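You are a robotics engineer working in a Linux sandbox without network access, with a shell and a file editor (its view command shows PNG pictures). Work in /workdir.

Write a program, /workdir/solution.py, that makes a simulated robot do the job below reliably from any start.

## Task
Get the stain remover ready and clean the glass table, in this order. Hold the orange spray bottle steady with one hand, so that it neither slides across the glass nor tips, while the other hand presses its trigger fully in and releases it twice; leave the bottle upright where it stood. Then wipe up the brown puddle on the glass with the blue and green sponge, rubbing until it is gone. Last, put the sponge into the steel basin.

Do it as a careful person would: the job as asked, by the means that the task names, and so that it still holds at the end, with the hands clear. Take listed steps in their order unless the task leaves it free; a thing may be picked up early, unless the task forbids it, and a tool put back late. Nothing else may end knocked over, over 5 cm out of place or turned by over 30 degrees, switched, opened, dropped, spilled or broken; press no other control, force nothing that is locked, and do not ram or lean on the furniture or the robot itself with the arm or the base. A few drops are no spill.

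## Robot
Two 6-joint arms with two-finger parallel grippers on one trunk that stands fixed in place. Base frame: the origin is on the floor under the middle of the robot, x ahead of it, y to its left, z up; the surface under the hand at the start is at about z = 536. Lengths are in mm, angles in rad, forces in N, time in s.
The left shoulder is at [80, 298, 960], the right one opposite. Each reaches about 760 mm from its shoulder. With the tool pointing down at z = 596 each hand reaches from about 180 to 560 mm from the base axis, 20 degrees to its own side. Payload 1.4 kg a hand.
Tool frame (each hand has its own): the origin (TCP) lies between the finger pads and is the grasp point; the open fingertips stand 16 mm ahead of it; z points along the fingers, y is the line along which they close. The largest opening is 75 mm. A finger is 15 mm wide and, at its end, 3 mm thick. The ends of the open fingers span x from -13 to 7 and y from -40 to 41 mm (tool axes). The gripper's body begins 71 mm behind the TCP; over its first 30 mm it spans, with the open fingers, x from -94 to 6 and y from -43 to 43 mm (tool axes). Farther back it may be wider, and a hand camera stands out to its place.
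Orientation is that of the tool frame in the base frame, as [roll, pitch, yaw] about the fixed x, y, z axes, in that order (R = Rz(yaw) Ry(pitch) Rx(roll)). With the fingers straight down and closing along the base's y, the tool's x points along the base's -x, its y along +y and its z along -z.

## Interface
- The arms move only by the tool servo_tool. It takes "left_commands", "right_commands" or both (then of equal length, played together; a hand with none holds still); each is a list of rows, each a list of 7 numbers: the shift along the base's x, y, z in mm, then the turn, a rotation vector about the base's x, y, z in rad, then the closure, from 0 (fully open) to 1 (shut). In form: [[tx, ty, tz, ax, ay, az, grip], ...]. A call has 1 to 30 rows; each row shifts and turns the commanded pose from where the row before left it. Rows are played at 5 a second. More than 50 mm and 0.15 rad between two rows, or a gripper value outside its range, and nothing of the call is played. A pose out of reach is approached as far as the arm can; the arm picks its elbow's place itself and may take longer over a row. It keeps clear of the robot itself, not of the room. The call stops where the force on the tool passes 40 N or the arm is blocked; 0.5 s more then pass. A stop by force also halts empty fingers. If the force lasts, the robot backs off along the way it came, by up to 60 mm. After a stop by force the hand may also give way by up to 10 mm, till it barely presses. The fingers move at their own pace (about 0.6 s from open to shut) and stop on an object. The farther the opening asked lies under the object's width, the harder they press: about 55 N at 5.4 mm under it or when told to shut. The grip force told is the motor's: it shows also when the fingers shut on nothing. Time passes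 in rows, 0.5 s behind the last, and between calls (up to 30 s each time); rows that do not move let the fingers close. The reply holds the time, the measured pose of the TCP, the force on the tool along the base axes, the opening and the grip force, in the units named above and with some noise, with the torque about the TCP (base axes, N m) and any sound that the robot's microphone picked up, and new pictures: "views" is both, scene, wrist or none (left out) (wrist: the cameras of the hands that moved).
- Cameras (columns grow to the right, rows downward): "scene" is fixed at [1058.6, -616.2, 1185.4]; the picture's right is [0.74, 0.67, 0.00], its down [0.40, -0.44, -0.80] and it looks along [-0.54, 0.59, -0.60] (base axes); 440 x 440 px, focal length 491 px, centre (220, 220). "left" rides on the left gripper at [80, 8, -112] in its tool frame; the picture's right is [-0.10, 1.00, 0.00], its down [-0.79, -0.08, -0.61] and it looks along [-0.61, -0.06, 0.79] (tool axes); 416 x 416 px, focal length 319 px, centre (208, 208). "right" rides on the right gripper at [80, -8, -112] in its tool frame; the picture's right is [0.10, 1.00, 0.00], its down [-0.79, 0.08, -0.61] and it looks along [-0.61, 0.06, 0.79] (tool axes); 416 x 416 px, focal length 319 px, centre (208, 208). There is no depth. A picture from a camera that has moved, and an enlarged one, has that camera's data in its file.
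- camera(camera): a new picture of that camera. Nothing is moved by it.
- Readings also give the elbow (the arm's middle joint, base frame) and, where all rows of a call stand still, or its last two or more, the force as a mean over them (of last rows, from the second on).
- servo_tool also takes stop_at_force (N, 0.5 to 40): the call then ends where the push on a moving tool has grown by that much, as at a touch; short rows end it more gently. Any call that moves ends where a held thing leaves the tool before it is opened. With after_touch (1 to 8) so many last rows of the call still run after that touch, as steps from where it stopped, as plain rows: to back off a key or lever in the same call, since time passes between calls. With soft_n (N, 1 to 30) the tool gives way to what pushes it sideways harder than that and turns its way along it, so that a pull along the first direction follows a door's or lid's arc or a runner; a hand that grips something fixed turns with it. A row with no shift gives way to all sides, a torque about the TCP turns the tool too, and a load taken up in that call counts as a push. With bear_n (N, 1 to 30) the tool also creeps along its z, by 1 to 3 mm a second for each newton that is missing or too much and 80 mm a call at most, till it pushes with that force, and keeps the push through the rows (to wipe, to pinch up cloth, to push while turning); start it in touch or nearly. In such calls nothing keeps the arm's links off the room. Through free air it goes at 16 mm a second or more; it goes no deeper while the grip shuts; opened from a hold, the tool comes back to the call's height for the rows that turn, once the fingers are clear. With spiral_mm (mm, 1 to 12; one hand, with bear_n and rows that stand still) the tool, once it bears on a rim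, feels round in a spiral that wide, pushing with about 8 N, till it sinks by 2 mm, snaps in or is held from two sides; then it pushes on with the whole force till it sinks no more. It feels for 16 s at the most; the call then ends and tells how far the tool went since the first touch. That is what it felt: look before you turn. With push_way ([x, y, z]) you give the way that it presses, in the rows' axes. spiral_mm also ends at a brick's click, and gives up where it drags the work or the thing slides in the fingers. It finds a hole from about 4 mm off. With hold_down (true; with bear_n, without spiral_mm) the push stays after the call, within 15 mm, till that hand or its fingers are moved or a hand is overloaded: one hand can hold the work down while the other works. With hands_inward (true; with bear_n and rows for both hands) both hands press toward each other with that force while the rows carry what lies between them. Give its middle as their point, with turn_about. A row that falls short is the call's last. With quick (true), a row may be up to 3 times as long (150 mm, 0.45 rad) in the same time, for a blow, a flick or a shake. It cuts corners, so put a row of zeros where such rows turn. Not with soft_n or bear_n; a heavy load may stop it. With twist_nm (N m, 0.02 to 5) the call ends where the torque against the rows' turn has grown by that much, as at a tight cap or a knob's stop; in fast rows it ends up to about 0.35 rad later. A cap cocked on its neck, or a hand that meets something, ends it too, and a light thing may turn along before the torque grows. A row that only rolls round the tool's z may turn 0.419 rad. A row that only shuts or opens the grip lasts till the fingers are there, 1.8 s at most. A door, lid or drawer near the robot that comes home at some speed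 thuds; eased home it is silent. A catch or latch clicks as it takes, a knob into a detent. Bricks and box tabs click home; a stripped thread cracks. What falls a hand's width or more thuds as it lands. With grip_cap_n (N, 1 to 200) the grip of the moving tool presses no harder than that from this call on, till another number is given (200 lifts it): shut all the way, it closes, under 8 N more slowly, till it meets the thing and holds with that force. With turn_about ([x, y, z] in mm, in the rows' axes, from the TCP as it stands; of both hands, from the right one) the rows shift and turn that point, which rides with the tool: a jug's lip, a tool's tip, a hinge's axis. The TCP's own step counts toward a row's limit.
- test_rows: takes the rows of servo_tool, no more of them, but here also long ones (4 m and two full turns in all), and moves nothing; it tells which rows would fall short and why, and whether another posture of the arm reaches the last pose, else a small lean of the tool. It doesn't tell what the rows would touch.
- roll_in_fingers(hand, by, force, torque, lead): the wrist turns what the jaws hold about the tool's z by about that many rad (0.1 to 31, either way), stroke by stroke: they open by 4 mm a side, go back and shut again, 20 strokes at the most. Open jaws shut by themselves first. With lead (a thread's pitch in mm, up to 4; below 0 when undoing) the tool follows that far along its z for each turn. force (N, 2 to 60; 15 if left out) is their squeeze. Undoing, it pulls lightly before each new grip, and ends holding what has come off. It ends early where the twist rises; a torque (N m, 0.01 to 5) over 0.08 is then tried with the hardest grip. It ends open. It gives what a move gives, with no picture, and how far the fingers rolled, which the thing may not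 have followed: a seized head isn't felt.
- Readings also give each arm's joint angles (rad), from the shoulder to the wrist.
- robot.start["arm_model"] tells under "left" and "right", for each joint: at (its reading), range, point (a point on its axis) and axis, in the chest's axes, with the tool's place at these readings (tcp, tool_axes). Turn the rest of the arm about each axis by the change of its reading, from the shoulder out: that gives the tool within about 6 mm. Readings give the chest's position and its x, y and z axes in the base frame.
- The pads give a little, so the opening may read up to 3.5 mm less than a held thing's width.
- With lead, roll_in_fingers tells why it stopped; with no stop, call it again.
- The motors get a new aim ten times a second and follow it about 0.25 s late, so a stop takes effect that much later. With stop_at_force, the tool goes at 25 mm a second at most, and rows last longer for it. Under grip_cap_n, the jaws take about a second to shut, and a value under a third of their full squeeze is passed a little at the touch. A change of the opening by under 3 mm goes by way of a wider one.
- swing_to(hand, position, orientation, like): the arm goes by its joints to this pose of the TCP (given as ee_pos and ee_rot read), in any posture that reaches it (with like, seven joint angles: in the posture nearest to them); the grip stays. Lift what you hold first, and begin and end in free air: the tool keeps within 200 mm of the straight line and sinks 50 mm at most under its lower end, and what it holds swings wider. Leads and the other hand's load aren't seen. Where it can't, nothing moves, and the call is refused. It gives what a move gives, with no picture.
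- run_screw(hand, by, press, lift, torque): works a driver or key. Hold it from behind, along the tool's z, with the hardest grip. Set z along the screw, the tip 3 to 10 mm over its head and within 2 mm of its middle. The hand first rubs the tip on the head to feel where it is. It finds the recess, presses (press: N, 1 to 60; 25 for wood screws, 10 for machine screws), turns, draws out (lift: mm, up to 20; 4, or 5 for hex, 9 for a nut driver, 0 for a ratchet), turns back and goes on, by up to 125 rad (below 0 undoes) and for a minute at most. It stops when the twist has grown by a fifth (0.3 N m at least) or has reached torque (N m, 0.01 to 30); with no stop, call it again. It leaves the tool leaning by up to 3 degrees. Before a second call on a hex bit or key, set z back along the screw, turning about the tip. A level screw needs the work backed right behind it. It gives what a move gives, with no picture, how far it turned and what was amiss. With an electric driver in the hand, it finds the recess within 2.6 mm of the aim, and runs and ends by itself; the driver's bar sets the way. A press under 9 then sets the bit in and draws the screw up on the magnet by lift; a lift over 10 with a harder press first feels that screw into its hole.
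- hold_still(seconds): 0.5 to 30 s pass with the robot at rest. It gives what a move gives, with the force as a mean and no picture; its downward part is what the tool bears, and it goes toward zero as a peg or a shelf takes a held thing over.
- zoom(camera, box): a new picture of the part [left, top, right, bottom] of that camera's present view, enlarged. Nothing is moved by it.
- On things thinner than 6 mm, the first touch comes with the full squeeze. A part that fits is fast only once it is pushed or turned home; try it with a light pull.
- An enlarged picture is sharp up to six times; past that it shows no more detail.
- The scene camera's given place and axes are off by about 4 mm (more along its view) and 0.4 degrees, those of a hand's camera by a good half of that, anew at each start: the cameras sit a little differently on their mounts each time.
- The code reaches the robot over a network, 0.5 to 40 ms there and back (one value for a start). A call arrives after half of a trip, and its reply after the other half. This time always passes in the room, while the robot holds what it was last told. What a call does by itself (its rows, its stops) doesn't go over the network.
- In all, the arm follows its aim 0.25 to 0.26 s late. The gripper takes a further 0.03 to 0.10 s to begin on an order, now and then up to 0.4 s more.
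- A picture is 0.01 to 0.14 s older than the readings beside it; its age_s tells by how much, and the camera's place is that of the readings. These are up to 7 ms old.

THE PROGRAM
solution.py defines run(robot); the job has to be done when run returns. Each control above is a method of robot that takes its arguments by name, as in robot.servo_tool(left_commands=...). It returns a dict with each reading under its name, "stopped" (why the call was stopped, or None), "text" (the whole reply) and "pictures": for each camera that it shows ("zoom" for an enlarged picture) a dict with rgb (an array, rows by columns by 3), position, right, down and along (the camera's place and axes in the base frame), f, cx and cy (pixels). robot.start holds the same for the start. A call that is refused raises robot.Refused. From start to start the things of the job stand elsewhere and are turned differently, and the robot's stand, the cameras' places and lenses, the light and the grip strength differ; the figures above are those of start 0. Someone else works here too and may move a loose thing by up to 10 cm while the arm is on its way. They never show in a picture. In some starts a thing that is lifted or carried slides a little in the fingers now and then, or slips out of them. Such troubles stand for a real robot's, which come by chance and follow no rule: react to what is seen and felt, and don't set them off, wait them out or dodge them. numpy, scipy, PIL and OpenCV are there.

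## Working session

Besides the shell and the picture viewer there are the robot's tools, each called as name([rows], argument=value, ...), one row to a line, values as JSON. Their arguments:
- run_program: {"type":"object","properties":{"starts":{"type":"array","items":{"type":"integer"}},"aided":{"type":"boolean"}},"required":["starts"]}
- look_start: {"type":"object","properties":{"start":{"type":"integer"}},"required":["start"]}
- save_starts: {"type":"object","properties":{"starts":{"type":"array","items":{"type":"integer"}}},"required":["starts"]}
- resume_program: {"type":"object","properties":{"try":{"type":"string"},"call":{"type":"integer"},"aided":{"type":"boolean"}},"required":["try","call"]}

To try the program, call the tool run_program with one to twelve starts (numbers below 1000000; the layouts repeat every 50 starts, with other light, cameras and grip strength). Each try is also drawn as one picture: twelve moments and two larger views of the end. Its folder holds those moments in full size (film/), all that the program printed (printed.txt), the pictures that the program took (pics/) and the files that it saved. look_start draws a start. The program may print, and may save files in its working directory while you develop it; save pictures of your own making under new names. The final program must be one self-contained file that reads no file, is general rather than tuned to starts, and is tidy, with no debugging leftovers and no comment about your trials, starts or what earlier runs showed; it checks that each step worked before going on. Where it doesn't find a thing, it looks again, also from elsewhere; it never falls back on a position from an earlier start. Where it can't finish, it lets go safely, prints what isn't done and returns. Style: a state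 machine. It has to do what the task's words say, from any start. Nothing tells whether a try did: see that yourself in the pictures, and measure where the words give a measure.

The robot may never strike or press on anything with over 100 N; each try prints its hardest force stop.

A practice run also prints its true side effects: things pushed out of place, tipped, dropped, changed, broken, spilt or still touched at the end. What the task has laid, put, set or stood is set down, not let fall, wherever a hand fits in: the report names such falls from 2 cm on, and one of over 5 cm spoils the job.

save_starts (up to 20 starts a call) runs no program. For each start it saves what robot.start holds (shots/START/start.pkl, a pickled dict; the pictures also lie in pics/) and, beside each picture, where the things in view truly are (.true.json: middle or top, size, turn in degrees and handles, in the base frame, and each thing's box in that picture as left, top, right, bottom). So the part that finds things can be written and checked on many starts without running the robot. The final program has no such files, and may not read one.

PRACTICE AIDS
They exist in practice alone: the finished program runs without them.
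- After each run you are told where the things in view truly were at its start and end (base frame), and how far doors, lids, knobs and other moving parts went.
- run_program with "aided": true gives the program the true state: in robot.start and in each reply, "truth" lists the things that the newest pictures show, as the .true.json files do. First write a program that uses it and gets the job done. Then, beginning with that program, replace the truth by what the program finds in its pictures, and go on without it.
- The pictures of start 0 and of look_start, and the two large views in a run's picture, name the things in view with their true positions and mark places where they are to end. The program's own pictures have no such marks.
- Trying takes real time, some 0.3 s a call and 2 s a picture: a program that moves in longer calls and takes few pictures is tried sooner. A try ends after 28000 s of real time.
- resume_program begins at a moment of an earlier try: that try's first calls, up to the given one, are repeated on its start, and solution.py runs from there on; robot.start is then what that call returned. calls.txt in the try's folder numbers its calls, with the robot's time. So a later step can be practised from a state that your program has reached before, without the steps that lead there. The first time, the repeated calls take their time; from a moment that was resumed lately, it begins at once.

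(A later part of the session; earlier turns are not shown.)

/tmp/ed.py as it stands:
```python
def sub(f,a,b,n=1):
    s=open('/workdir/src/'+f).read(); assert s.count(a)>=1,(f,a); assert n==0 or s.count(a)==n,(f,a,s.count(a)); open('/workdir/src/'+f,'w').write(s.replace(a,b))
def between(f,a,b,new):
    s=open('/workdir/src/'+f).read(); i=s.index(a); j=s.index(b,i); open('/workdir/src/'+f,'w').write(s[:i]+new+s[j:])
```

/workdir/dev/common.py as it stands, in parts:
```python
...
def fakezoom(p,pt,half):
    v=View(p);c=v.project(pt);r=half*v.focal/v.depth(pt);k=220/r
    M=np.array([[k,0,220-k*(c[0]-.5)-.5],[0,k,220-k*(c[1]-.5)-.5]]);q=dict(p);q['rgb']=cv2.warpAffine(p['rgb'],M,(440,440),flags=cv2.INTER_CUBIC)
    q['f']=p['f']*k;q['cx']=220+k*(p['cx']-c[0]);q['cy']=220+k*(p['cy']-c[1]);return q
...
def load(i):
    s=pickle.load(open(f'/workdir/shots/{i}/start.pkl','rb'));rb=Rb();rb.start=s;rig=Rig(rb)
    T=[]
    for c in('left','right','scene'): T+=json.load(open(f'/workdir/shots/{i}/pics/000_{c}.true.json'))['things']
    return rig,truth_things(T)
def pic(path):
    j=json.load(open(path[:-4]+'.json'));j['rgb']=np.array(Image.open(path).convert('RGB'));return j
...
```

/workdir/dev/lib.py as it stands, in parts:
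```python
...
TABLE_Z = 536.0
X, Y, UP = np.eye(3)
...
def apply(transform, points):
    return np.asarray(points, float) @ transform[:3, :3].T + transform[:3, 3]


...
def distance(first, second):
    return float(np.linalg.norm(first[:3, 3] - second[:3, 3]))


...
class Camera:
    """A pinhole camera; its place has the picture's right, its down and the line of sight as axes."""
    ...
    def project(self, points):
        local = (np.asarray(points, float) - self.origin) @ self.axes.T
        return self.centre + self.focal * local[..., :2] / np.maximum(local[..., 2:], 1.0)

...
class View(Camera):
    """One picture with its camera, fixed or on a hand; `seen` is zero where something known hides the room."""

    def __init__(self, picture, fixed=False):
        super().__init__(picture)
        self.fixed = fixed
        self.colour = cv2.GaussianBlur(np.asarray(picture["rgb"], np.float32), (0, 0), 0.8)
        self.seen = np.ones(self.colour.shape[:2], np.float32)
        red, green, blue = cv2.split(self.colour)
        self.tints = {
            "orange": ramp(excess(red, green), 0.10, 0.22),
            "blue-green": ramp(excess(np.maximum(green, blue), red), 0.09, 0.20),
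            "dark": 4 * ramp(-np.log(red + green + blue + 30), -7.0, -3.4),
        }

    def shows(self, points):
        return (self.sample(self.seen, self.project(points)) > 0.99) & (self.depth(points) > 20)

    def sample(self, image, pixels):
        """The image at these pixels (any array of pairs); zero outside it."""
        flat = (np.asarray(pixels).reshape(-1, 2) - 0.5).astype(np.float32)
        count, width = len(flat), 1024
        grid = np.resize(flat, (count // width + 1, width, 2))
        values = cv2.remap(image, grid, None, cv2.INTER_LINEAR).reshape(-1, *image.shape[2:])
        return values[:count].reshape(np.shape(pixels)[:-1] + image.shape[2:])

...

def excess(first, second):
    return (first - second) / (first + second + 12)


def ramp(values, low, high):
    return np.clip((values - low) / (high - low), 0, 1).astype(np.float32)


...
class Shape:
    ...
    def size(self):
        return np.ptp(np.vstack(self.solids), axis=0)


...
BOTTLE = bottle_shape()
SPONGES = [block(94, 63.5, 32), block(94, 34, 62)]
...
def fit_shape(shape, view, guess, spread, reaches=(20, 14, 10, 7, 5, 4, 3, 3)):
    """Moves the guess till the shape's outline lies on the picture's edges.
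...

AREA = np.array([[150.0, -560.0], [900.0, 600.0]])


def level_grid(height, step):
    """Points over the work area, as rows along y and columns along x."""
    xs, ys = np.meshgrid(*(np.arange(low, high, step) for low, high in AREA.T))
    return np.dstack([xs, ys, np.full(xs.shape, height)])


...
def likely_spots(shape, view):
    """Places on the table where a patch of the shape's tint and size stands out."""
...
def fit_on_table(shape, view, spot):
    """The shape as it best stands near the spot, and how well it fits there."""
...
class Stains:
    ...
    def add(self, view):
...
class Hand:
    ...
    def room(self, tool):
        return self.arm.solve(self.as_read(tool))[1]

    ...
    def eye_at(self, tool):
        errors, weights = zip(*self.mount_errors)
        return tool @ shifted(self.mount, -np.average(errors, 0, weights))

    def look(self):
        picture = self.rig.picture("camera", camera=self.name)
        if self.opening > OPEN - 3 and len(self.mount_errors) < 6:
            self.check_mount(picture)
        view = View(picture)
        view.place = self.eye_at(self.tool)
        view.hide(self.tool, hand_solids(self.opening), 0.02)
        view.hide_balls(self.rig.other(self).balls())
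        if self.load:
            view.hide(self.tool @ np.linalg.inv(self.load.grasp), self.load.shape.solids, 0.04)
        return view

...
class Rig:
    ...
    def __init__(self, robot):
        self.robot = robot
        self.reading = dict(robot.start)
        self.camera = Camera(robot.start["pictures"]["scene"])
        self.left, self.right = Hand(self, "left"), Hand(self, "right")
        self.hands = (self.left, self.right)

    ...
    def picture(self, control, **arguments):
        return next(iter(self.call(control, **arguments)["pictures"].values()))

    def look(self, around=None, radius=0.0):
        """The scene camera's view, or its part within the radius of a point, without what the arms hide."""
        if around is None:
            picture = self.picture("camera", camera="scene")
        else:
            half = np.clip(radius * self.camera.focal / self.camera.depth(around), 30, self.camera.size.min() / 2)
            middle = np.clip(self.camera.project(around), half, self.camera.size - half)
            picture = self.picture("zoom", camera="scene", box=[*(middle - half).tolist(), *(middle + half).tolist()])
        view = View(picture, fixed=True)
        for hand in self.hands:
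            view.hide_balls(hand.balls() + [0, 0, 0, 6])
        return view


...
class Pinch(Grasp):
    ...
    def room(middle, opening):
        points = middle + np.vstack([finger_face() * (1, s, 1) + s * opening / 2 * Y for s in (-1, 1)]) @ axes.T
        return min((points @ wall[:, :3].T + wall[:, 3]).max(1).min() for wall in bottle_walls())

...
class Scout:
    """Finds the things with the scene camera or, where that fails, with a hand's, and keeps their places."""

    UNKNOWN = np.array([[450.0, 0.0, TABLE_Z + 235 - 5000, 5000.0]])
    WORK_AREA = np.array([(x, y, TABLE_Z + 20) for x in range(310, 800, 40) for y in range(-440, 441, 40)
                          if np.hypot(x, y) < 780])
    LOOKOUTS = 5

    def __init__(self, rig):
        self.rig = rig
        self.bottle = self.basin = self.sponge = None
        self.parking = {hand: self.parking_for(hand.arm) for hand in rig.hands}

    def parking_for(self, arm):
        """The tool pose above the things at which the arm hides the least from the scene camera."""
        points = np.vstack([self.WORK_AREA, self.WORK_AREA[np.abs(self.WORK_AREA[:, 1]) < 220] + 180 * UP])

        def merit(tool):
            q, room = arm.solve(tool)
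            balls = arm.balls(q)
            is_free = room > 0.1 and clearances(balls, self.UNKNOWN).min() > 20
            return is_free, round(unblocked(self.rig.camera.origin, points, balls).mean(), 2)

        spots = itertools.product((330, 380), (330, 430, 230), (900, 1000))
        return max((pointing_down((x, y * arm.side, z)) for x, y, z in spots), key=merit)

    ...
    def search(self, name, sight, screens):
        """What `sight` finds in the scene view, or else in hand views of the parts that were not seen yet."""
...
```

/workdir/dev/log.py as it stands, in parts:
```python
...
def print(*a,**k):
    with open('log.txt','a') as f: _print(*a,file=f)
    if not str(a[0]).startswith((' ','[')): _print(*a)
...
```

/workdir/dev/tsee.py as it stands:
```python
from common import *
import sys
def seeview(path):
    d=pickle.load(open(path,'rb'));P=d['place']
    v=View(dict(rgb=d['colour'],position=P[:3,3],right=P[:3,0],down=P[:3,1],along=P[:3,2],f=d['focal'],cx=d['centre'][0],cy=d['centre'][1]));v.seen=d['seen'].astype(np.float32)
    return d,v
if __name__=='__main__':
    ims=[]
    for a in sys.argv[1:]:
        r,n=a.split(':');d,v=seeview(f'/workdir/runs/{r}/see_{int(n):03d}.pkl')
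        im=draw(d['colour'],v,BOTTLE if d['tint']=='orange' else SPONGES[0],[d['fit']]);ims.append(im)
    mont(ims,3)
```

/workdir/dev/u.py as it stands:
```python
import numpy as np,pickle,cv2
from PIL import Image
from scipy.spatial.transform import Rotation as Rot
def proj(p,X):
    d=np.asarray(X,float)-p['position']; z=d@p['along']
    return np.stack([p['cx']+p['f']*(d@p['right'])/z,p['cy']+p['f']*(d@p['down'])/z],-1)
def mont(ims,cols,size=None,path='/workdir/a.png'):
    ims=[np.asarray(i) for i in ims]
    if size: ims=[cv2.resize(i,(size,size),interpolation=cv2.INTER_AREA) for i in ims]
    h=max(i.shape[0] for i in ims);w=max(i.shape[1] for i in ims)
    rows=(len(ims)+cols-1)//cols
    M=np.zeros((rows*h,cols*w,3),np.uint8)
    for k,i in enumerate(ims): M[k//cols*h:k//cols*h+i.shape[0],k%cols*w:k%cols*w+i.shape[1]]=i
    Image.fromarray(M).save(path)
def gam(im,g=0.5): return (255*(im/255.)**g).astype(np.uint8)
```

View /workdir/a.png

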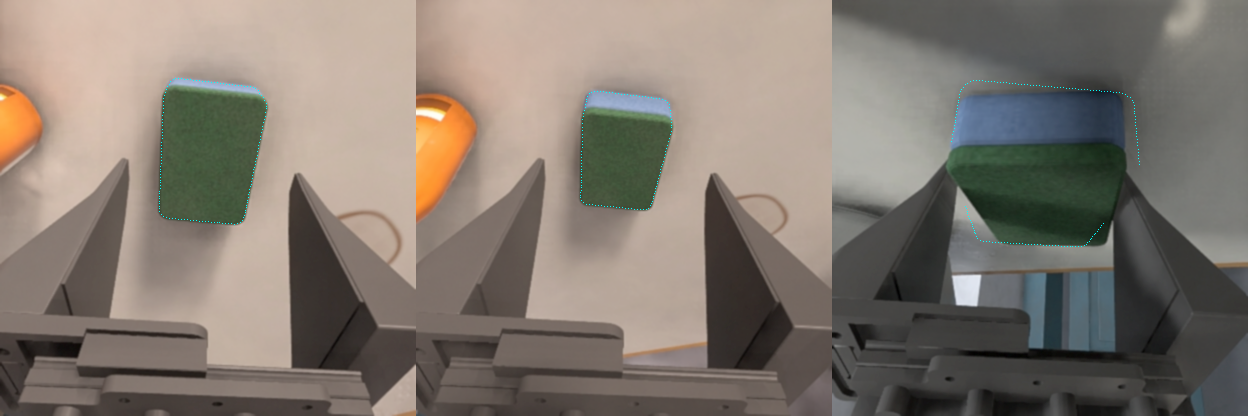

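```bash
cd /workdir/dev; cat > tcast.py <<'EOF'
from tsee import *
import glob
rows=[]
for run in sorted(glob.glob('/workdir/runs/0[3-5]*')):
    done=set()
    for f in sorted(glob.glob(run+'/see_*.pkl')):
        d=pickle.load(open(f,'rb'))
        key=(d['hand'],d['tint'])
        if key in done or d['score']<0.5: continue
        done.add(key)
        d,v=seeview(f);c=d['colour'].astype(float)
        g=c[345:410,60:360].reshape(-1,3);g=g[(g.sum(1)>30)&(g.sum(1)<500)]
        w=np.median(g/g.mean(1,keepdims=True),0)
        if d['tint']=='orange': pts=np.array([(0,0,z) for z in range(90,150,4)])
        else: pts=np.array([(x,y,32) for x in range(-35,36,10) for y in range(-20,21,10)])
        p=apply(d['fit'],pts);p=p[v.shows(p)]
        if len(p)<4: continue
        s=v.sample(v.colour,v.project(p))
        def e(s): return np.median(excess(s[:,0],s[:,1]) if d['tint']=='orange' else excess(np.maximum(s[:,1],s[:,2]),s[:,0]))
        rows.append((d['tint'],e(s),e(s/w),w,np.median(s,0),run.split('/')[-1],d['hand'],d['score']))
np.set_printoptions(precision=2)
for t in('orange','blue-green'):
    R=sorted([r for r in rows if r[0]==t],key=lambda r:r[1])
    print(t,len(R),'raw',np.percentile([r[1] for r in R],[0,5,50,95]),'bal',np.percentile([r[2] for r in R],[0,5,50,95]))
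    for r in R[:8]+sorted(R,key=lambda r:r[2])[:5]: print('  %.2f %.2f'%r[1:3],*r[3:])
W=np.array([r[3] for r in rows]);print(np.percentile(W[:,0]/W[:,1],[0,5,50,95,100]),np.percentile(W[:,2]/W[:,1],[0,5,50,95,100]))
EOF
python3 tcast.py
```

```text
orange 220 raw [-0.01  0.02  0.3   0.33] bal [-0.    0.01  0.3   0.32]
  -0.01 0.01 [0.96 1.   1.04] [111.9  114.97 115.29] 040_start26 left 0.792022698200666
  -0.01 0.01 [0.96 1.   1.04] [111.6  114.56 115.38] 039_start26 left 0.8016121769562745
  -0.01 0.01 [0.96 1.   1.04] [111.66 114.26 115.47] 034_start26 left 0.8137151053199521
  -0.00 0.01 [0.98 1.   1.02] [109.67 109.59 106.59] 040_start27 right 0.7205606621045333
  0.00 0.01 [1.01 1.01 0.98] [139.16 138.05 129.96] 033_start15 left 0.8760031994545099
  0.01 0.00 [1.02 1.01 0.97] [147.21 144.21 137.02] 031_start24 right 0.7425096241327432
  0.01 0.01 [1.02 1.01 0.97] [148.81 145.43 138.56] 040_start24 right 0.7536507684450884
  0.01 0.01 [1.01 1.   0.99] [134.44 131.22 126.99] 049_start115 left 0.8616956174373627
  0.04 -0.00 [1.09 0.99 0.91] [101.22  92.87  84.97] 040_start21 right 0.8574679988186533
  0.04 -0.00 [1.09 0.99 0.91] [101.26  92.83  85.09] 041_start21 right 0.8531253068220048
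  0.04 -0.00 [1.1  1.   0.91] [92.47 85.1  77.58] 042_start21 right 0.8472849527994792
  0.04 -0.00 [1.1  1.   0.91] [92.96 85.57 77.96] 046_start21 right 0.8585058646958048
  0.04 -0.00 [1.1  1.   0.91] [93.1  85.21 78.15] 047_start21 right 0.8394932826844657
blue-green 156 raw [0.13 0.19 0.22 0.24] bal [0.19 0.2  0.22 0.23]
  0.13 0.19 [1.12 0.98 0.9 ] [46.22 61.93 39.24] 050_start54 right 0.5293661498271667
  0.18 0.21 [1.08 1.   0.92] [29.99 46.02 28.64] 045_start106 right 0.8828725218772888
  0.18 0.20 [1.06 1.01 0.93] [28.92 44.2  27.72] 049_start117 right 0.9037915468215942
  0.18 0.20 [1.05 1.   0.96] [36.17 55.43 37.5 ] 039_start7 right 0.914900541305542
  0.18 0.23 [1.11 1.   0.88] [31.07 47.8  29.41] 033_start10 right 0.8788450658321381
  0.19 0.20 [1.03 1.   0.97] [33.62 52.44 33.87] 034_start4 right 0.8911098837852478
  0.19 0.22 [1.07 0.99 0.94] [42.01 63.82 40.25] 040_start25 left 0.9073833227157593
  0.19 0.20 [1.03 0.99 0.97] [41.48 63.45 42.56] 034_start14 right 0.8715339044354997
  0.13 0.19 [1.12 0.98 0.9 ] [46.22 61.93 39.24] 050_start54 right 0.5293661498271667
  0.20 0.19 [1.   1.01 1.  ] [42.38 66.31 44.96] 034_start23 right 0.9263883233070374
  0.21 0.20 [0.97 1.01 1.02] [37.29 60.96 41.94] 049_start123 right 0.9545449789510955
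  0.21 0.20 [1.   1.02 0.98] [35.85 57.71 38.43] 033_start11 right 0.9499271512031555
  0.21 0.20 [1.   1.02 0.98] [38.31 61.57 40.94] 040_start11 right 0.9482722282409668
[0.9  0.95 1.   1.09 1.16] [0.88 0.92 0.99 1.06 1.14]
```

```bash
cd /workdir/dev; ls ../shots | wc -l; cat > tcast2.py <<'EOF'
from common import *
import glob
np.set_printoptions(precision=2)
rows=[];seen=set()
for f in sorted(glob.glob('/workdir/shots/*/pics/000_scene.png'))+sorted(glob.glob('/workdir/runs/0[3-5]*/pics/000_scene.png')):
    n=re.search(r'(?:shots/|start)(\d+)',f)[1]
    if n in seen: continue
    seen.add(n);v=View(pic(f))
    pts=Scout.WORK_AREA-20*UP;s=v.sample(v.colour,v.project(pts));w=np.median(s/s.mean(1,keepdims=True).clip(1),0)
    ch=np.array([(x,y,876) for x in range(0,120,20) for y in range(-200,201,40)]);c=v.sample(v.colour,v.project(ch));c=c[c.sum(1)>10];w2=np.median(c/c.mean(1,keepdims=True),0) if len(c) else w*np.nan
    H=[]
    for h in('left','right'):
        g=pic(f.replace('scene',h))['rgb'][345:410,60:360].reshape(-1,3).astype(float);H.append((np.median(g,0),np.median((g+1)/(g+1).mean(1,keepdims=True),0)))
    rows.append((n,w,np.median(s,0),w2,*H[0],*H[1]))
rows.sort(key=lambda r:r[1][0]/r[1][2])
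for r in rows[:6]+rows[-8:]: print(*r)
print(len(rows),np.percentile([np.log(r[1][0]/r[1][2]) for r in rows],[0,5,50,95,100]))
print(np.percentile([r[4].mean() for r in rows]+[r[6].mean() for r in rows],[0,5,50,95,100]))
EOF
python3 tcast2.py
```

```text
30
22 [0.96 1.01 1.02] [89.86 90.22 90.55] [0.96 1.   1.05] [31. 33. 33.] [0.97 1.01 1.03] [32. 33. 33.] [1. 1. 1.]
16 [0.97 1.02 1.01] [104.78 107.24 103.84] [0.96 1.01 1.03] [32. 32. 32.] [1.01 1.   0.99] [26. 26. 26.] [1. 1. 1.]
5 [0.99 1.   1.  ] [114.45 116.83 115.86] [0.96 0.99 1.05] [26. 26. 28.] [0.98 0.98 1.04] [32. 32. 32.] [1.01 0.98 1.01]
122 [0.99 1.02 0.99] [127.81 129.04 126.03] [nan nan nan] [34. 34. 33.] [1.01 1.01 0.98] [35. 34. 33.] [1.02 1.   0.97]
121 [0.99 1.01 0.99] [131.89 134.22 129.74] [0.97 1.   1.03] [32. 32. 31.] [1.01 1.01 0.97] [31. 31. 29.] [1.03 1.01 0.97]
18 [1.   0.99 1.  ] [105.88 101.48 101.88] [0.98 0.98 1.04] [43. 46. 49.] [0.94 1.   1.07] [49. 52. 54.] [0.95 1.01 1.04]
115 [1.06 1.   0.94] [113.75 107.4   99.99] [1.06 0.98 0.96] [30. 29. 29.] [1.02 1.   0.99] [47. 46. 44.] [1.04 0.99 0.97]
8 [1.06 1.   0.94] [113.54 103.55  97.26] [1.07 1.   0.93] [36. 35. 35.] [1.02 1.   0.98] [43. 47. 47.] [0.99 1.01 1.01]
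6 [1.05 1.01 0.93] [119.9  114.26 104.14] [1.08 0.99 0.93] [42. 42. 41.] [1.   1.01 0.99] [26. 26. 27.] [0.98 1.   1.02]
120 [1.06 1.02 0.93] [120.98 114.58 103.35] [1.05 1.   0.96] [34. 33. 31.] [1.04 1.01 0.95] [32. 34. 34.] [0.96 1.03 1.02]
10 [1.06 1.01 0.93] [132.67 124.56 113.69] [1.08 1.   0.91] [34. 31. 28.] [1.09 0.99 0.91] [39. 36. 33.] [1.08 1.01 0.92]
114 [1.08 1.01 0.91] [144.67 133.41 117.05] [1.09 0.99 0.91] [26. 27. 26.] [0.99 1.01 1.  ] [32. 30. 29.] [1.03 1.01 0.96]
4 [1.08 1.01 0.91] [107.26  96.86  83.71] [1.12 1.   0.88] [36. 34. 32.] [1.06 0.99 0.95] [31. 30. 28.] [1.05 1.   0.95]
102 [1.09 1.02 0.89] [106.19  97.97  72.08] [nan nan nan] [36. 35. 33.] [1.03 1.02 0.95] [41. 43. 42.] [0.99 1.02 1.  ]
60 [-0.06 -0.01  0.05  0.14  0.21]
[23.33 26.   34.67 49.13 55.33]
```

```bash
cd /workdir; PYTHONPATH=/tmp python3 - <<'EOF'
from ed import sub, between
sub('30_vision.py','''    """One picture with its camera, fixed or on a hand; `seen` is zero where something known hides the room."""

    def __init__(self, picture, fixed=False):
        super().__init__(picture)
        self.fixed = fixed
        self.colour = cv2.GaussianBlur(np.asarray(picture["rgb"], np.float32), (0, 0), 0.8)
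''','''    """One picture, less its colour cast, with its camera; `seen` is zero where something known hides the room."""

    def __init__(self, picture, cast=1.0, fixed=False):
        super().__init__(picture)
        self.fixed = fixed
        self.colour = cv2.GaussianBlur(np.float32(picture["rgb"] / cast), (0, 0), 0.8)
''')
sub('30_vision.py','''def excess(first, second):''','''def colour_cast(greys):
    """The camera's cast, from its colours of something that is mostly grey."""
    greys = np.reshape(greys, (-1, 3)) + 1.0
    return np.median(greys / greys.mean(1, keepdims=True), 0)


def excess(first, second):''')
sub('50_motion.py','''        view = View(picture)
        view.place = self.eye_at(self.tool)''','''        gripper = picture["rgb"][-70:-5, 60:-60]
        view = View(picture, colour_cast(gripper))
        view.place = self.eye_at(self.tool)''')
sub('50_motion.py','''        self.camera = Camera(robot.start["pictures"]["scene"])
''','''        self.camera = View(robot.start["pictures"]["scene"])
        self.cast = colour_cast(self.camera.sample(self.camera.colour, self.camera.project(WORK_AREA)))
''')
sub('50_motion.py','View(picture, fixed=True)','View(picture, self.cast, fixed=True)')
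sub('65_scout.py','''    WORK_AREA = np.array([(x, y, TABLE_Z + 20) for x in range(310, 800, 40) for y in range(-440, 441, 40)
                          if np.hypot(x, y) < 780])
''','')
sub('65_scout.py','self.WORK_AREA','WORK_AREA',0)
sub('40_finding.py','''AREA = np.array([[150.0, -560.0], [900.0, 600.0]])
''','''AREA = np.array([[150.0, -560.0], [900.0, 600.0]])
WORK_AREA = np.array([(x, y, TABLE_Z + 20) for x in range(310, 800, 40) for y in range(-440, 441, 40)
                      if np.hypot(x, y) < 780])
''')
sub('40_finding.py','"""Points over the work area, as rows','"""Points over the whole area, as rows')
EOF
cd dev; cat ../src/[0-9]* > lib.py; cat tfind.py; cat > tcast3.py <<'EOF'
from tsee import *
import glob
R=[]
fs=[f for r in ('049_*','050_*','045_*') for f in sorted(glob.glob(f'/workdir/runs/{r}/see_*.pkl'))]
for f in fs[::2]:
    d,v=seeview(f);P=d['place']
    w=View(dict(rgb=d['colour'],position=P[:3,3],right=P[:3,0],down=P[:3,1],along=P[:3,2],f=d['focal'],cx=d['centre'][0],cy=d['centre'][1]),colour_cast(d['colour'][-70:-5,60:-60]));w.seen=v.seen
    sh=BOTTLE if d['tint']=='orange' else SPONGES[0]
    a,b=(fit_shape(sh,x,d['fit'],np.array([3,3,3,.02,.02,.02]),(4,3)) for x in(v,w))
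    R.append((b[1]-a[1],a[1],b[1],distance(a[0],b[0]),f[14:],d['tint']))
R.sort()
for r in R[:8]+R[-8:]: print('%.2f %.2f %.2f %.1f'%r[:4],*r[4:])
EOF
python3 tcast3.py
```

```text
from lib import *
from u import *
import pickle,json,time
np.set_printoptions(suppress=True,precision=0,linewidth=200)
class Rb: pass
def fakezoom(p,pt,half):
    v=View(p);c=v.project(pt);r=half*v.focal/v.depth(pt);k=220/r
    M=np.array([[k,0,220-k*(c[0]-.5)-.5],[0,k,220-k*(c[1]-.5)-.5]]);q=dict(p);q['rgb']=cv2.warpAffine(p['rgb'],M,(440,440),flags=cv2.INTER_CUBIC)
    q['f']=p['f']*k;q['cx']=220+k*(p['cx']-c[0]);q['cy']=220+k*(p['cy']-c[1]);return q
for i in range(30):
    s=pickle.load(open(f'../shots/{i}/start.pkl','rb'));p=s['pictures']['scene'];rb=Rb();rb.start=s;rig=Rig(rb)
    T={t['name']:t for t in json.load(open(f'/workdir/shots/{i}/pics/000_scene.true.json'))['things']}
    v=View(p)
    for h in rig.hands: v.hide_balls(h.balls())
    t=time.time();c,sc=find_rim(v);row=f"{i:2d} basin {c[:2]-T['steel basin']['centre'][:2]} {sc:.2f} "
    b=T['small spray bottle'];B=standing(*b['centre'][:2],np.radians(b['yaw']+180));B=shifted(B,-8.3*B[:3,0])
    k=np.array(T['sponge']['corners']);e=max((k[1]-k[0],k[2]-k[1]),key=lambda e:np.linalg.norm(e[:2]));S=standing(*T['sponge']['centre'][:2],np.arctan2(e[1],e[0]))
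    for sh,G,half in((BOTTLE,B,170),(SPONGE,S,110)):
        row+=' |'
        for spot in likely_spots(sh,v):
            z=View(fakezoom(p,spot+sh.middle,half))
            for h in rig.hands: z.hide_balls(h.balls())
            P,f=fit_on_table(sh,z,spot);d=(heading(P)-heading(G)+sh.period/2)%sh.period-sh.period/2
            row+=f" {(P-G)[:3,3]} {np.degrees(d):.0f}d {f:.2f};"
    print(row,round(time.time()-t,1))
-0.17 0.88 0.71 1.0 045_start105/see_060.pkl orange
-0.15 0.92 0.77 1.0 050_start54/see_068.pkl orange
-0.14 0.91 0.78 1.3 045_start105/see_046.pkl orange
-0.11 0.93 0.82 1.1 045_start105/see_053.pkl orange
-0.09 0.86 0.78 0.8 049_start115/see_047.pkl orange
-0.08 0.92 0.84 1.6 050_start54/see_029.pkl orange
-0.08 0.94 0.86 2.3 050_start54/see_035.pkl orange
-0.08 0.84 0.76 1.0 049_start115/see_054.pkl orange
0.05 0.92 0.97 1.0 050_start53/see_134.pkl blue-green
0.06 0.83 0.89 0.3 050_start50/see_036.pkl orange
0.06 0.91 0.97 0.7 045_start105/see_082.pkl blue-green
0.06 0.90 0.96 0.5 045_start106/see_131.pkl blue-green
0.07 0.89 0.96 1.1 045_start106/see_126.pkl blue-green
0.10 0.73 0.83 2.0 050_start50/see_062.pkl orange
0.31 0.63 0.95 1.8 050_start54/see_204.pkl blue-green
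0.36 0.58 0.94 2.8 050_start54/see_199.pkl blue-green
```

```bash
cd /workdir/dev; cat > tcast4.py <<'EOF'
from tsee import *
ims=[]
for f in ['045_start105/see_060','050_start54/see_068','049_start115/see_047']:
    d,v=seeview(f'/workdir/runs/{f}.pkl');P=d['place'];c=colour_cast(d['colour'][-70:-5,60:-60]);print(c.round(2).tolist())
    w=View(dict(rgb=d['colour'],position=P[:3,3],right=P[:3,0],down=P[:3,1],along=P[:3,2],f=d['focal'],cx=d['centre'][0],cy=d['centre'][1]),c)
    ims+=[d['colour'],np.dstack([v.tints['orange']*255]*3).astype(np.uint8),np.dstack([w.tints['orange']*255]*3).astype(np.uint8)]
mont(ims,3,330)
EOF
python3 tcast4.py
```

```text
[1.15, 0.98, 0.88]
[1.13, 0.98, 0.9]
[1.06, 0.99, 0.95]
```

View /workdir/a.png

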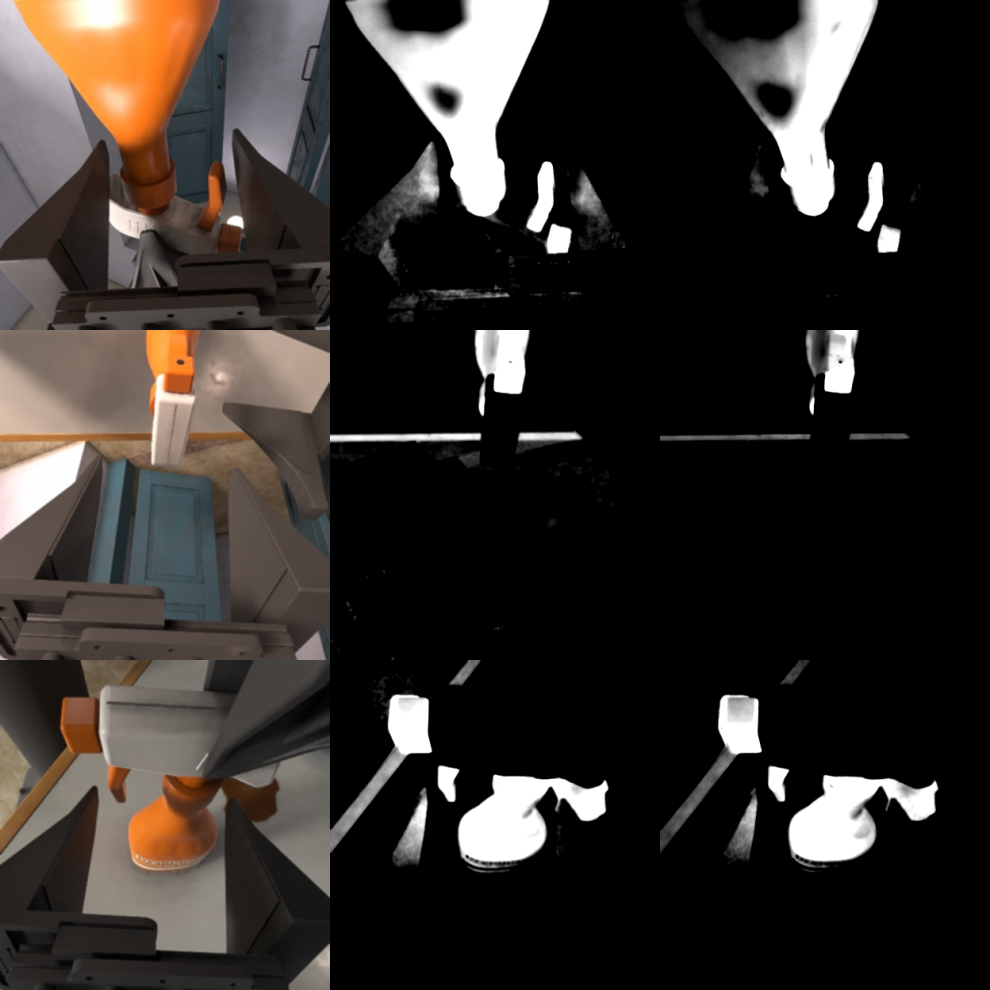

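```bash
cd /workdir; PYTHONPATH=/tmp python3 - <<'EOF'
from ed import sub, between
sub('30_vision.py','''        self.colour = cv2.GaussianBlur(np.float32(picture["rgb"] / cast), (0, 0), 0.8)
''','''        raw = cv2.GaussianBlur(np.asarray(picture["rgb"], np.float32), (0, 0), 0.8)
        overexposed = ramp(raw.max(2, keepdims=True), 190, 245)
        self.colour = raw / np.float32(cast) ** (1 - overexposed)
''')
EOF
cd dev; cat ../src/[0-9]* > lib.py; python3 tcast3.py; cat > tfind2.py <<'EOF'
from common import *
import glob
rows=[]
for run in sorted(glob.glob('/workdir/runs/04[59]_*')+glob.glob('/workdir/runs/050_*')):
    s=View(pic(run+'/pics/000_scene.png'));cast=colour_cast(s.sample(s.colour,s.project(WORK_AREA)))
    z=sorted(glob.glob(run+'/pics/0[01]?_zoom.png'));sc=sorted(glob.glob(run+'/pics/0[01]?_scene.png'))[1]
    row=run[14:]+' '+str(cast.round(2).tolist())
    for c in(1.0,cast):
        v=View(pic(sc),c,True);row+=' |'
        for sh in(BOTTLE,SPONGES[0]):
            sp=likely_spots(sh,v);best=[]
            for spot in sp:
                best.append(round(fit_on_table(sh,View(fakezoom(pic(sc),spot+sh.middle,70+sh.size.max()/2),c,True),spot)[1],2))
            row+=f' {best}'
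    print(row,flush=True)
EOF
python3 tfind2.py
```

```text
-0.09 0.86 0.78 0.6 049_start115/see_047.pkl orange
-0.07 0.84 0.77 1.0 049_start115/see_054.pkl orange
-0.07 0.93 0.87 0.6 045_start105/see_053.pkl orange
-0.06 0.92 0.86 0.4 050_start53/see_021.pkl orange
-0.05 0.81 0.76 0.5 050_start52/see_055.pkl orange
-0.05 0.78 0.72 1.1 049_start117/see_015.pkl orange
-0.04 0.89 0.84 0.3 050_start53/see_049.pkl orange
-0.04 0.86 0.82 0.6 050_start51/see_058.pkl orange
0.05 0.92 0.97 1.0 050_start53/see_134.pkl blue-green
0.06 0.83 0.89 0.3 050_start50/see_036.pkl orange
0.06 0.91 0.97 0.7 045_start105/see_082.pkl blue-green
0.06 0.90 0.96 0.5 045_start106/see_131.pkl blue-green
0.07 0.89 0.96 1.1 045_start106/see_126.pkl blue-green
0.10 0.73 0.83 2.0 050_start50/see_062.pkl orange
0.31 0.63 0.95 1.9 050_start54/see_204.pkl blue-green
0.36 0.58 0.94 2.8 050_start54/see_199.pkl blue-green
045_start100 [1.0199999809265137, 1.0099999904632568, 0.9700000286102295] | [0.85, 0.53, 0.85] [0.66, 0.39, 0.34] | [0.85, 0.53, 0.85] [0.69, 0.39, 0.36]
045_start101 [1.0, 1.0099999904632568, 0.9900000095367432] | [0.86, 0.54, 0.86] [0.98, 0.41, 0.98] | [0.86, 0.54, 0.86] [0.98, 0.43, 0.98]
045_start102 [1.090000033378601, 1.0199999809265137, 0.8899999856948853] | [0.76, 0.75, 0.23] [0.54, 0.22, 0.18] | [0.77, 0.78, 0.22] [0.34, 0.71, 0.41]
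045_start103 [1.0, 1.0099999904632568, 0.9800000190734863] | [0.84, 0.46, 0.43] [0.98, 0.98] | [0.84, 0.47, 0.43] [0.98, 0.98]
045_start104 [1.0, 1.0099999904632568, 0.9900000095367432] | [0.88, 0.52, 0.54] [0.97, 0.97] | [0.88, 0.52, 0.54] [0.97, 0.97]
045_start105 [1.0199999809265137, 1.0099999904632568, 0.9700000286102295] | [0.84, 0.85, 0.38] [0.97, 0.1, 0.17] | [0.84, 0.84, 0.38] [0.97, 0.11, 0.19]
045_start106 [1.0299999713897705, 1.0099999904632568, 0.949999988079071] | [0.85, 0.85, 0.57] [0.7, 0.37, 0.29] | [0.84, 0.84, 0.58] [0.73, 0.41, 0.25]
045_start107 [1.0099999904632568, 1.0099999904632568, 0.9700000286102295] | [0.81, 0.46, 0.27] [0.94, 0.37, 0.37] | [0.81, 0.46, 0.27] [0.87, 0.38, 0.37]
045_start108 [1.0399999618530273, 1.0099999904632568, 0.949999988079071] | [0.75, 0.75, 0.7] [0.45, 0.72, 0.45] | [0.76, 0.7, 0.75] [0.84, 0.45, 0.46]
045_start109 [1.0299999713897705, 1.0099999904632568, 0.9599999785423279] | [0.91, 0.55, 0.49] [0.7, 0.72] | [0.89, 0.54, 0.46] [0.84, 0.82]
045_start110 [1.0, 1.0, 1.0] | [0.87, 0.87, 0.25] [0.98, 0.39, 0.32] | [0.87, 0.87, 0.25] [0.98, 0.39, 0.33]
045_start111 [1.0, 1.0099999904632568, 0.9900000095367432] | [0.9, 0.44, 0.91] [0.98, 0.56, 0.39] | [0.9, 0.84, 0.91] [0.98, 0.57, 0.58]
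049_start112 [1.0, 1.0099999904632568, 0.9900000095367432] | [0.79, 0.57, 0.43] [0.97, 0.44, 0.45] | [0.58, 0.8, 0.43] [0.97, 0.44, 0.45]
049_start113 [1.0199999809265137, 1.0099999904632568, 0.9700000286102295] | [0.81, 0.36, 0.43] [0.95, 0.37, 0.39] | [0.81, 0.36, 0.43] [0.97, 0.38, 0.39]
049_start114 [1.0800000429153442, 1.0099999904632568, 0.9100000262260437] | [0.74, 0.51, 0.57] [0.6, 0.59, 0.21] | [0.72, 0.57, 0.49] [0.74, 0.33, 0.22]
049_start115 [1.0499999523162842, 1.0, 0.9399999976158142] | [0.74, 0.5, 0.49] [0.66, 0.36, 0.31] | [0.72, 0.46, 0.47] [0.7, 0.42, 0.34]
049_start116 [1.0399999618530273, 1.0099999904632568, 0.949999988079071] | [0.67, 0.45, 0.67] [0.69, 0.42, 0.39] | [0.65, 0.44, 0.64] [0.73, 0.46, 0.41]
049_start117 [1.0399999618530273, 1.0199999809265137, 0.9399999976158142] | [0.81, 0.45, 0.49] [0.68, 0.3, 0.29] | [0.81, 0.48, 0.43] [0.87, 0.32, 0.36]
049_start118 [1.0099999904632568, 1.0099999904632568, 0.9800000190734863] | [0.83, 0.46, 0.42] [0.83, 0.41, 0.41] | [0.83, 0.46, 0.4] [0.81, 0.42, 0.42]
049_start119 [1.0099999904632568, 1.0099999904632568, 0.9800000190734863] | [0.87, 0.48, 0.46] [0.73, 0.73, 0.24] | [0.87, 0.47, 0.46] [0.74, 0.74, 0.26]
049_start120 [1.059999942779541, 1.0199999809265137, 0.9300000071525574] | [0.53, 0.86, 0.46] [0.74, 0.31, 0.35] | [0.81, 0.53, 0.47] [0.86, 0.39, 0.44]
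049_start121 [0.9900000095367432, 1.0099999904632568, 0.9900000095367432] | [0.83, 0.37, 0.26] [0.97, 0.4, 0.35] | [0.85, 0.39, 0.85] [0.97, 0.4, 0.34]
049_start122 [0.9900000095367432, 1.0199999809265137, 0.9900000095367432] | [0.67, 0.68, 0.64] [0.96, 0.49, 0.41] | [0.67, 0.69, 0.65] [0.92, 0.49, 0.49]
049_start123 [1.0299999713897705, 1.0099999904632568, 0.9599999785423279] | [0.85, 0.52, 0.44] [0.96, 0.41, 0.33] | [0.85, 0.49, 0.44] [0.96, 0.37, 0.29]
050_start50 [1.0099999904632568, 1.0099999904632568, 0.9800000190734863] | [0.82, 0.59, 0.4] [0.68, 0.41, 0.37] | [0.82, 0.59, 0.4] [0.69, 0.42, 0.38]
050_start51 [1.0299999713897705, 1.0099999904632568, 0.9599999785423279] | [0.89, 0.52, 0.25] [0.97, 0.11, 0.11] | [0.89, 0.5, 0.89] [0.98, 0.98, 0.13]
050_start52 [1.0399999618530273, 1.0, 0.949999988079071] | [0.52, 0.87, 0.86] [0.92, 0.3, 0.3] | [0.49, 0.86, 0.86] [0.94, 0.34, 0.94]
050_start53 [1.0099999904632568, 1.0, 0.9800000190734863] | [0.84, 0.43, 0.26] [0.96, 0.26, 0.32] | [0.83, 0.44, 0.25] [0.98, 0.26, 0.33]
050_start54 [1.0099999904632568, 1.0, 0.9900000095367432] | [0.9, 0.53, 0.49] [0.85, 0.23, 0.84] | [0.9, 0.53, 0.49] [0.85, 0.23, 0.85]
050_start55 [1.0199999809265137, 1.0099999904632568, 0.9700000286102295] | [0.63, 0.64, 0.38] [0.74, 0.23, 0.24] | [0.62, 0.63, 0.38] [0.8, 0.3, 0.31]
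```

```bash
cd /workdir/dev; cat > tfind3.py <<'EOF'
from common import *
import glob
for run in sorted(glob.glob('/workdir/runs/04[59]_*')+glob.glob('/workdir/runs/050_*')):
    s=View(pic(run+'/pics/000_scene.png'));cast=colour_cast(s.sample(s.colour,s.project(WORK_AREA)))
    log=open(run+'/log.txt').read().split('aim')[0]
    row=run[14:]+' %.2f'%np.log(cast[0]/cast[2])
    for sh,name in((BOTTLE,'orange 224'),(SPONGES[0],'blue-green 32')):
        m=list(re.finditer(r'\[(\d+)\] fit '+name+r' scene \[([^\]]*)\] ([\d.]+)',log))[-1]
        spot=np.array([*map(float,m[2].split()),TABLE_Z])
        best=None
        for z in sorted(glob.glob(run+'/pics/0[01]?_zoom.png'))[:6]:
            v=Camera(pic(z));e=np.linalg.norm(v.project(spot+sh.middle)-220)
            if best is None or e<best[0]: best=e,z
        row+=' | '+m[3]
        for c in(1.0,cast): row+=' %.2f'%fit_on_table(sh,View(pic(best[1]),c,True),spot)[1]
    print(row,flush=True)
EOF
python3 tfind3.py
```

```text
045_start100 0.05 | 0.87 0.87 0.87 | 0.93 0.75 0.76
045_start101 0.01 | 0.87 0.87 0.87 | 0.99 0.99 0.99
045_start102 0.20 | 0.87 0.87 0.88 | 0.90 0.76 0.82
045_start103 0.02 | 0.87 0.87 0.87 | 0.99 0.99 0.99
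045_start104 0.01 | 0.90 0.90 0.90 | 0.99 0.99 0.99
045_start105 0.05 | 0.86 0.86 0.86 | 0.98 0.98 0.98
045_start106 0.08 | 0.89 0.90 0.89 | 0.97 0.97 0.98
045_start107 0.04 | 0.83 0.83 0.83 | 0.99 0.99 0.99
045_start108 0.10 | 0.84 0.84 0.84 | 0.97 0.97 0.98
045_start109 0.08 | 0.91 0.90 0.88 | 0.97 0.97 0.98
045_start110 0.00 | 0.88 0.88 0.88 | 0.99 0.99 0.99
045_start111 0.01 | 0.92 0.92 0.92 | 0.99 0.99 0.99
049_start112 0.01 | 0.83 0.83 0.83 | 0.99 0.99 0.99
049_start113 0.04 | 0.87 0.87 0.87 | 0.99 0.99 0.99
049_start114 0.17 | 0.75 0.75 0.74 | 0.93 0.93 0.98
049_start115 0.11 | 0.87 0.87 0.87 | 0.95 0.95 0.98
049_start116 0.08 | 0.87 0.87 0.86 | 0.98 0.98 0.99
049_start117 0.10 | 0.83 0.83 0.82 | 0.97 0.97 0.98
049_start118 0.03 | 0.88 0.88 0.88 | 0.98 0.98 0.98
049_start119 0.03 | 0.90 0.90 0.90 | 0.98 0.98 0.98
049_start120 0.13 | 0.90 0.90 0.88 | 0.96 0.96 0.98
049_start121 0.00 | 0.88 0.88 0.89 | 0.99 0.99 0.98
049_start122 -0.01 | 0.85 0.85 0.85 | 0.99 0.99 0.98
049_start123 0.07 | 0.86 0.86 0.86 | 0.98 0.98 0.98
050_start50 0.03 | 0.86 0.86 0.86 | 0.98 0.98 0.98
050_start51 0.07 | 0.91 0.91 0.90 | 0.98 0.98 0.99
050_start52 0.08 | 0.87 0.87 0.87 | 0.96 0.96 0.98
050_start53 0.03 | 0.90 0.90 0.89 | 0.99 0.99 0.99
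050_start54 0.01 | 0.92 0.93 0.92 | 0.98 0.98 0.98
050_start55 0.06 | 0.85 0.85 0.84 | 0.97 0.97 0.98
```

```bash
cd /workdir; sed -n 52,72p runs/049_start121/log.txt | cut -c1-220; awk '$1>=110 && $1<=124' runs/049_start121/moves.txt | cut -c1-300; cd dev; python3 tsee.py 049_start121:112 049_start121:116 049_start121:120
```

```text
     wipe plan 1695 covered 1.0 rows 88
    left 37.9 4.1 shift[ 0.5 -7.2  2.7] twist[ 1.6 -2.4 -0.3]
[92] t=142 hand_over
     set down at [525. -35. 552.] tip 0 gap 69
     [103] fit blue-green 32 scene [529.3 -32.9] 0.97
     [103] fit blue-green 62 scene [530.3 -17.9] 0.57
[103] t=175 inspect
    stains 0 
[104] t=175 pick
     [108] fit blue-green 32 scene [529.3 -32.9] 0.97
     [109] see right blue-green [0.95, 0.95] c0.90 d[ 0.9 -3.6 -2.5] r[-1.5  0.7  0.8] rel[ 87.8   3.4 113.7] sh[3.3 3.9 1.3] tw[ 0.7 -7.8  0.7]
     home right [ 6.   0.  22.4] z [-0.5, 0.0, -0.87]  room0.09 gap301
     [112] see right blue-green [0.96, 0.96] c0.92 d[ 1.6 -1.3 -6.7] r[-0.  -0.1  0. ] rel[33.  -2.  73.8] sh[1.1 6.1 2.7] tw[ 2.2 -8.6 -0.3]
     [116] see right blue-green [0.96] c0.93 d[-0.3  1.  -0.7] r[ 0.1 -0.   0.1] rel[21.6 -0.3 53.9] sh[1.1 6.1 2.7] tw[ 2.2 -8.6 -0.3]
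     [120] see right blue-green [0.59] c0.81 d[ 1.3  1.1 -0.9] r[-0.4  0.5  0.2] rel[ 8.   0.7 22.6] sh[1.1 6.1 2.7] tw[ 2.2 -8.6 -0.3]
     miss [ 1.7 -0.7 -1.2] [ 0.5 -0.4 -0.5]
    right 38.1 6.8 shift[ 1.1  6.1 11. ] twist[ 2.6 -8.9 -0.3]
[123] t=201 stow
     [127] fit orange 224 scene [ 408.4 -123.3] 0.87
     [127] rim [ 680. -216.] 0.84
     [128] rim [ 680. -214.] 0.80
111 right 5 sum [ 52.7  -6.5 -60.3] [-1.5 -8.3  1.6] from [444.  -34.1 653.7] pos [496.9, -36.7, 600.4] rot [-3.091, 0.37, 3.121] q [0.578, 1.419, 0.0, 1.065, 0.375, 1.819, 0.572] F [-7.2, -4.5, 5.3] 75.3 0.1 
113 right 3 sum [  7.2  -2.4 -20.6] [-0.   0.2 -0.2] from [496.5 -40.3 593.8] pos [504.1, -39.8, 579.5] rot [-3.087, 0.372, 3.119] q [0.565, 1.511, 0.0, 0.96, 0.387, 1.82, 0.564] F [-8.5, -4.6, 5.5] 75.3 0.1 
114 right 1 sum [2.4 1.2 0.7] [ 0.3 -0.5 -0.3] from [503.1 -42.9 573.3] pos [508.0, -38.2, 580.3] rot [-3.096, 0.384, 3.112] q [0.564, 1.513, 0.0, 0.955, 0.375, 1.82, 0.564] F [3.0, 3.0, -1.9] 75.3 0.2 
115 right 1 sum [-4.5 -1.  -1.8] [-0.4  0.7  0. ] from [505.8 -41.4 574.2] pos [507.8, -38.1, 579.8] rot [-3.096, 0.384, 3.114] q [0.564, 1.511, 0.0, 0.96, 0.372, 1.82, 0.564] F [0.3, 0.7, 1.7] 75.3 0.0 
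117 right 5 sum [ 18.4  -0.5 -30.4] [ 0.2 -0.   0.3] from [501.7 -42.2 572.4] pos [518.3, -41.1, 544.1] rot [-3.082, 0.361, 3.122] q [0.548, 1.738, 0.0, 0.614, 0.513, 1.813, 0.545] F [-0.8, 0.3, 0.7] 75.3 0.1 
118 right 1 sum [ 9.4  5.1 13.2] [ 0.8 -1.5 -0.3] from [518.5 -43.3 540.7] pos [522.2, -39.4, 545.8] rot [-3.089, 0.37, 3.117] q [0.546, 1.747, 0.0, 0.59, 0.518, 1.812, 0.546] F [2.0, 2.0, -1.3] 75.3 0.1 
119 right 1 sum [-0.7  1.8  0.5] [ 0.1 -0.1  0.1] from [527.6 -38.3 553.4] pos [522.8, -38.6, 547.6] rot [-3.094, 0.377, 3.115] q [0.546, 1.728, 0.0, 0.625, 0.494, 1.812, 0.546] F [0.7, 1.2, -2.0] 75.3 0.1 
121 right 1 sum [-4.1 -2.1 -6.3] [-0.4  0.6 -0. ] from [526.9 -36.5 553.9] pos [527.2, -35.5, 551.3] rot [-3.101, 0.389, 3.113] q [0.548, 1.726, 0.0, 0.611, 0.494, 1.812, 0.546] F [5.2, 4.3, -3.5] 75.3 0.0 
122 right 7 sum [0. 0. 0.] [0. 0. 0.] from [522.8 -38.6 547.6] pos [526.4, -36.6, 550.0] rot [-3.105, 0.393, 3.112] q [0.546, 1.714, 0.0, 0.646, 0.466, 1.812, 0.545] F [-1.2, -1.1, 0.7] 38.4 7.0 
123 right 5 sum [ 7.2  4.2 53.8] [ 1.  -1.6  0.1] from [522.8 -38.6 547.6] pos [521.9, -39.6, 588.6] rot [-3.102, 0.386, 3.114] q [0.546, 1.532, 0.0, 0.871, 0.433, 1.812, 0.546] F [-1.4, -0.6, -3.7] 38.1 6.8 
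```

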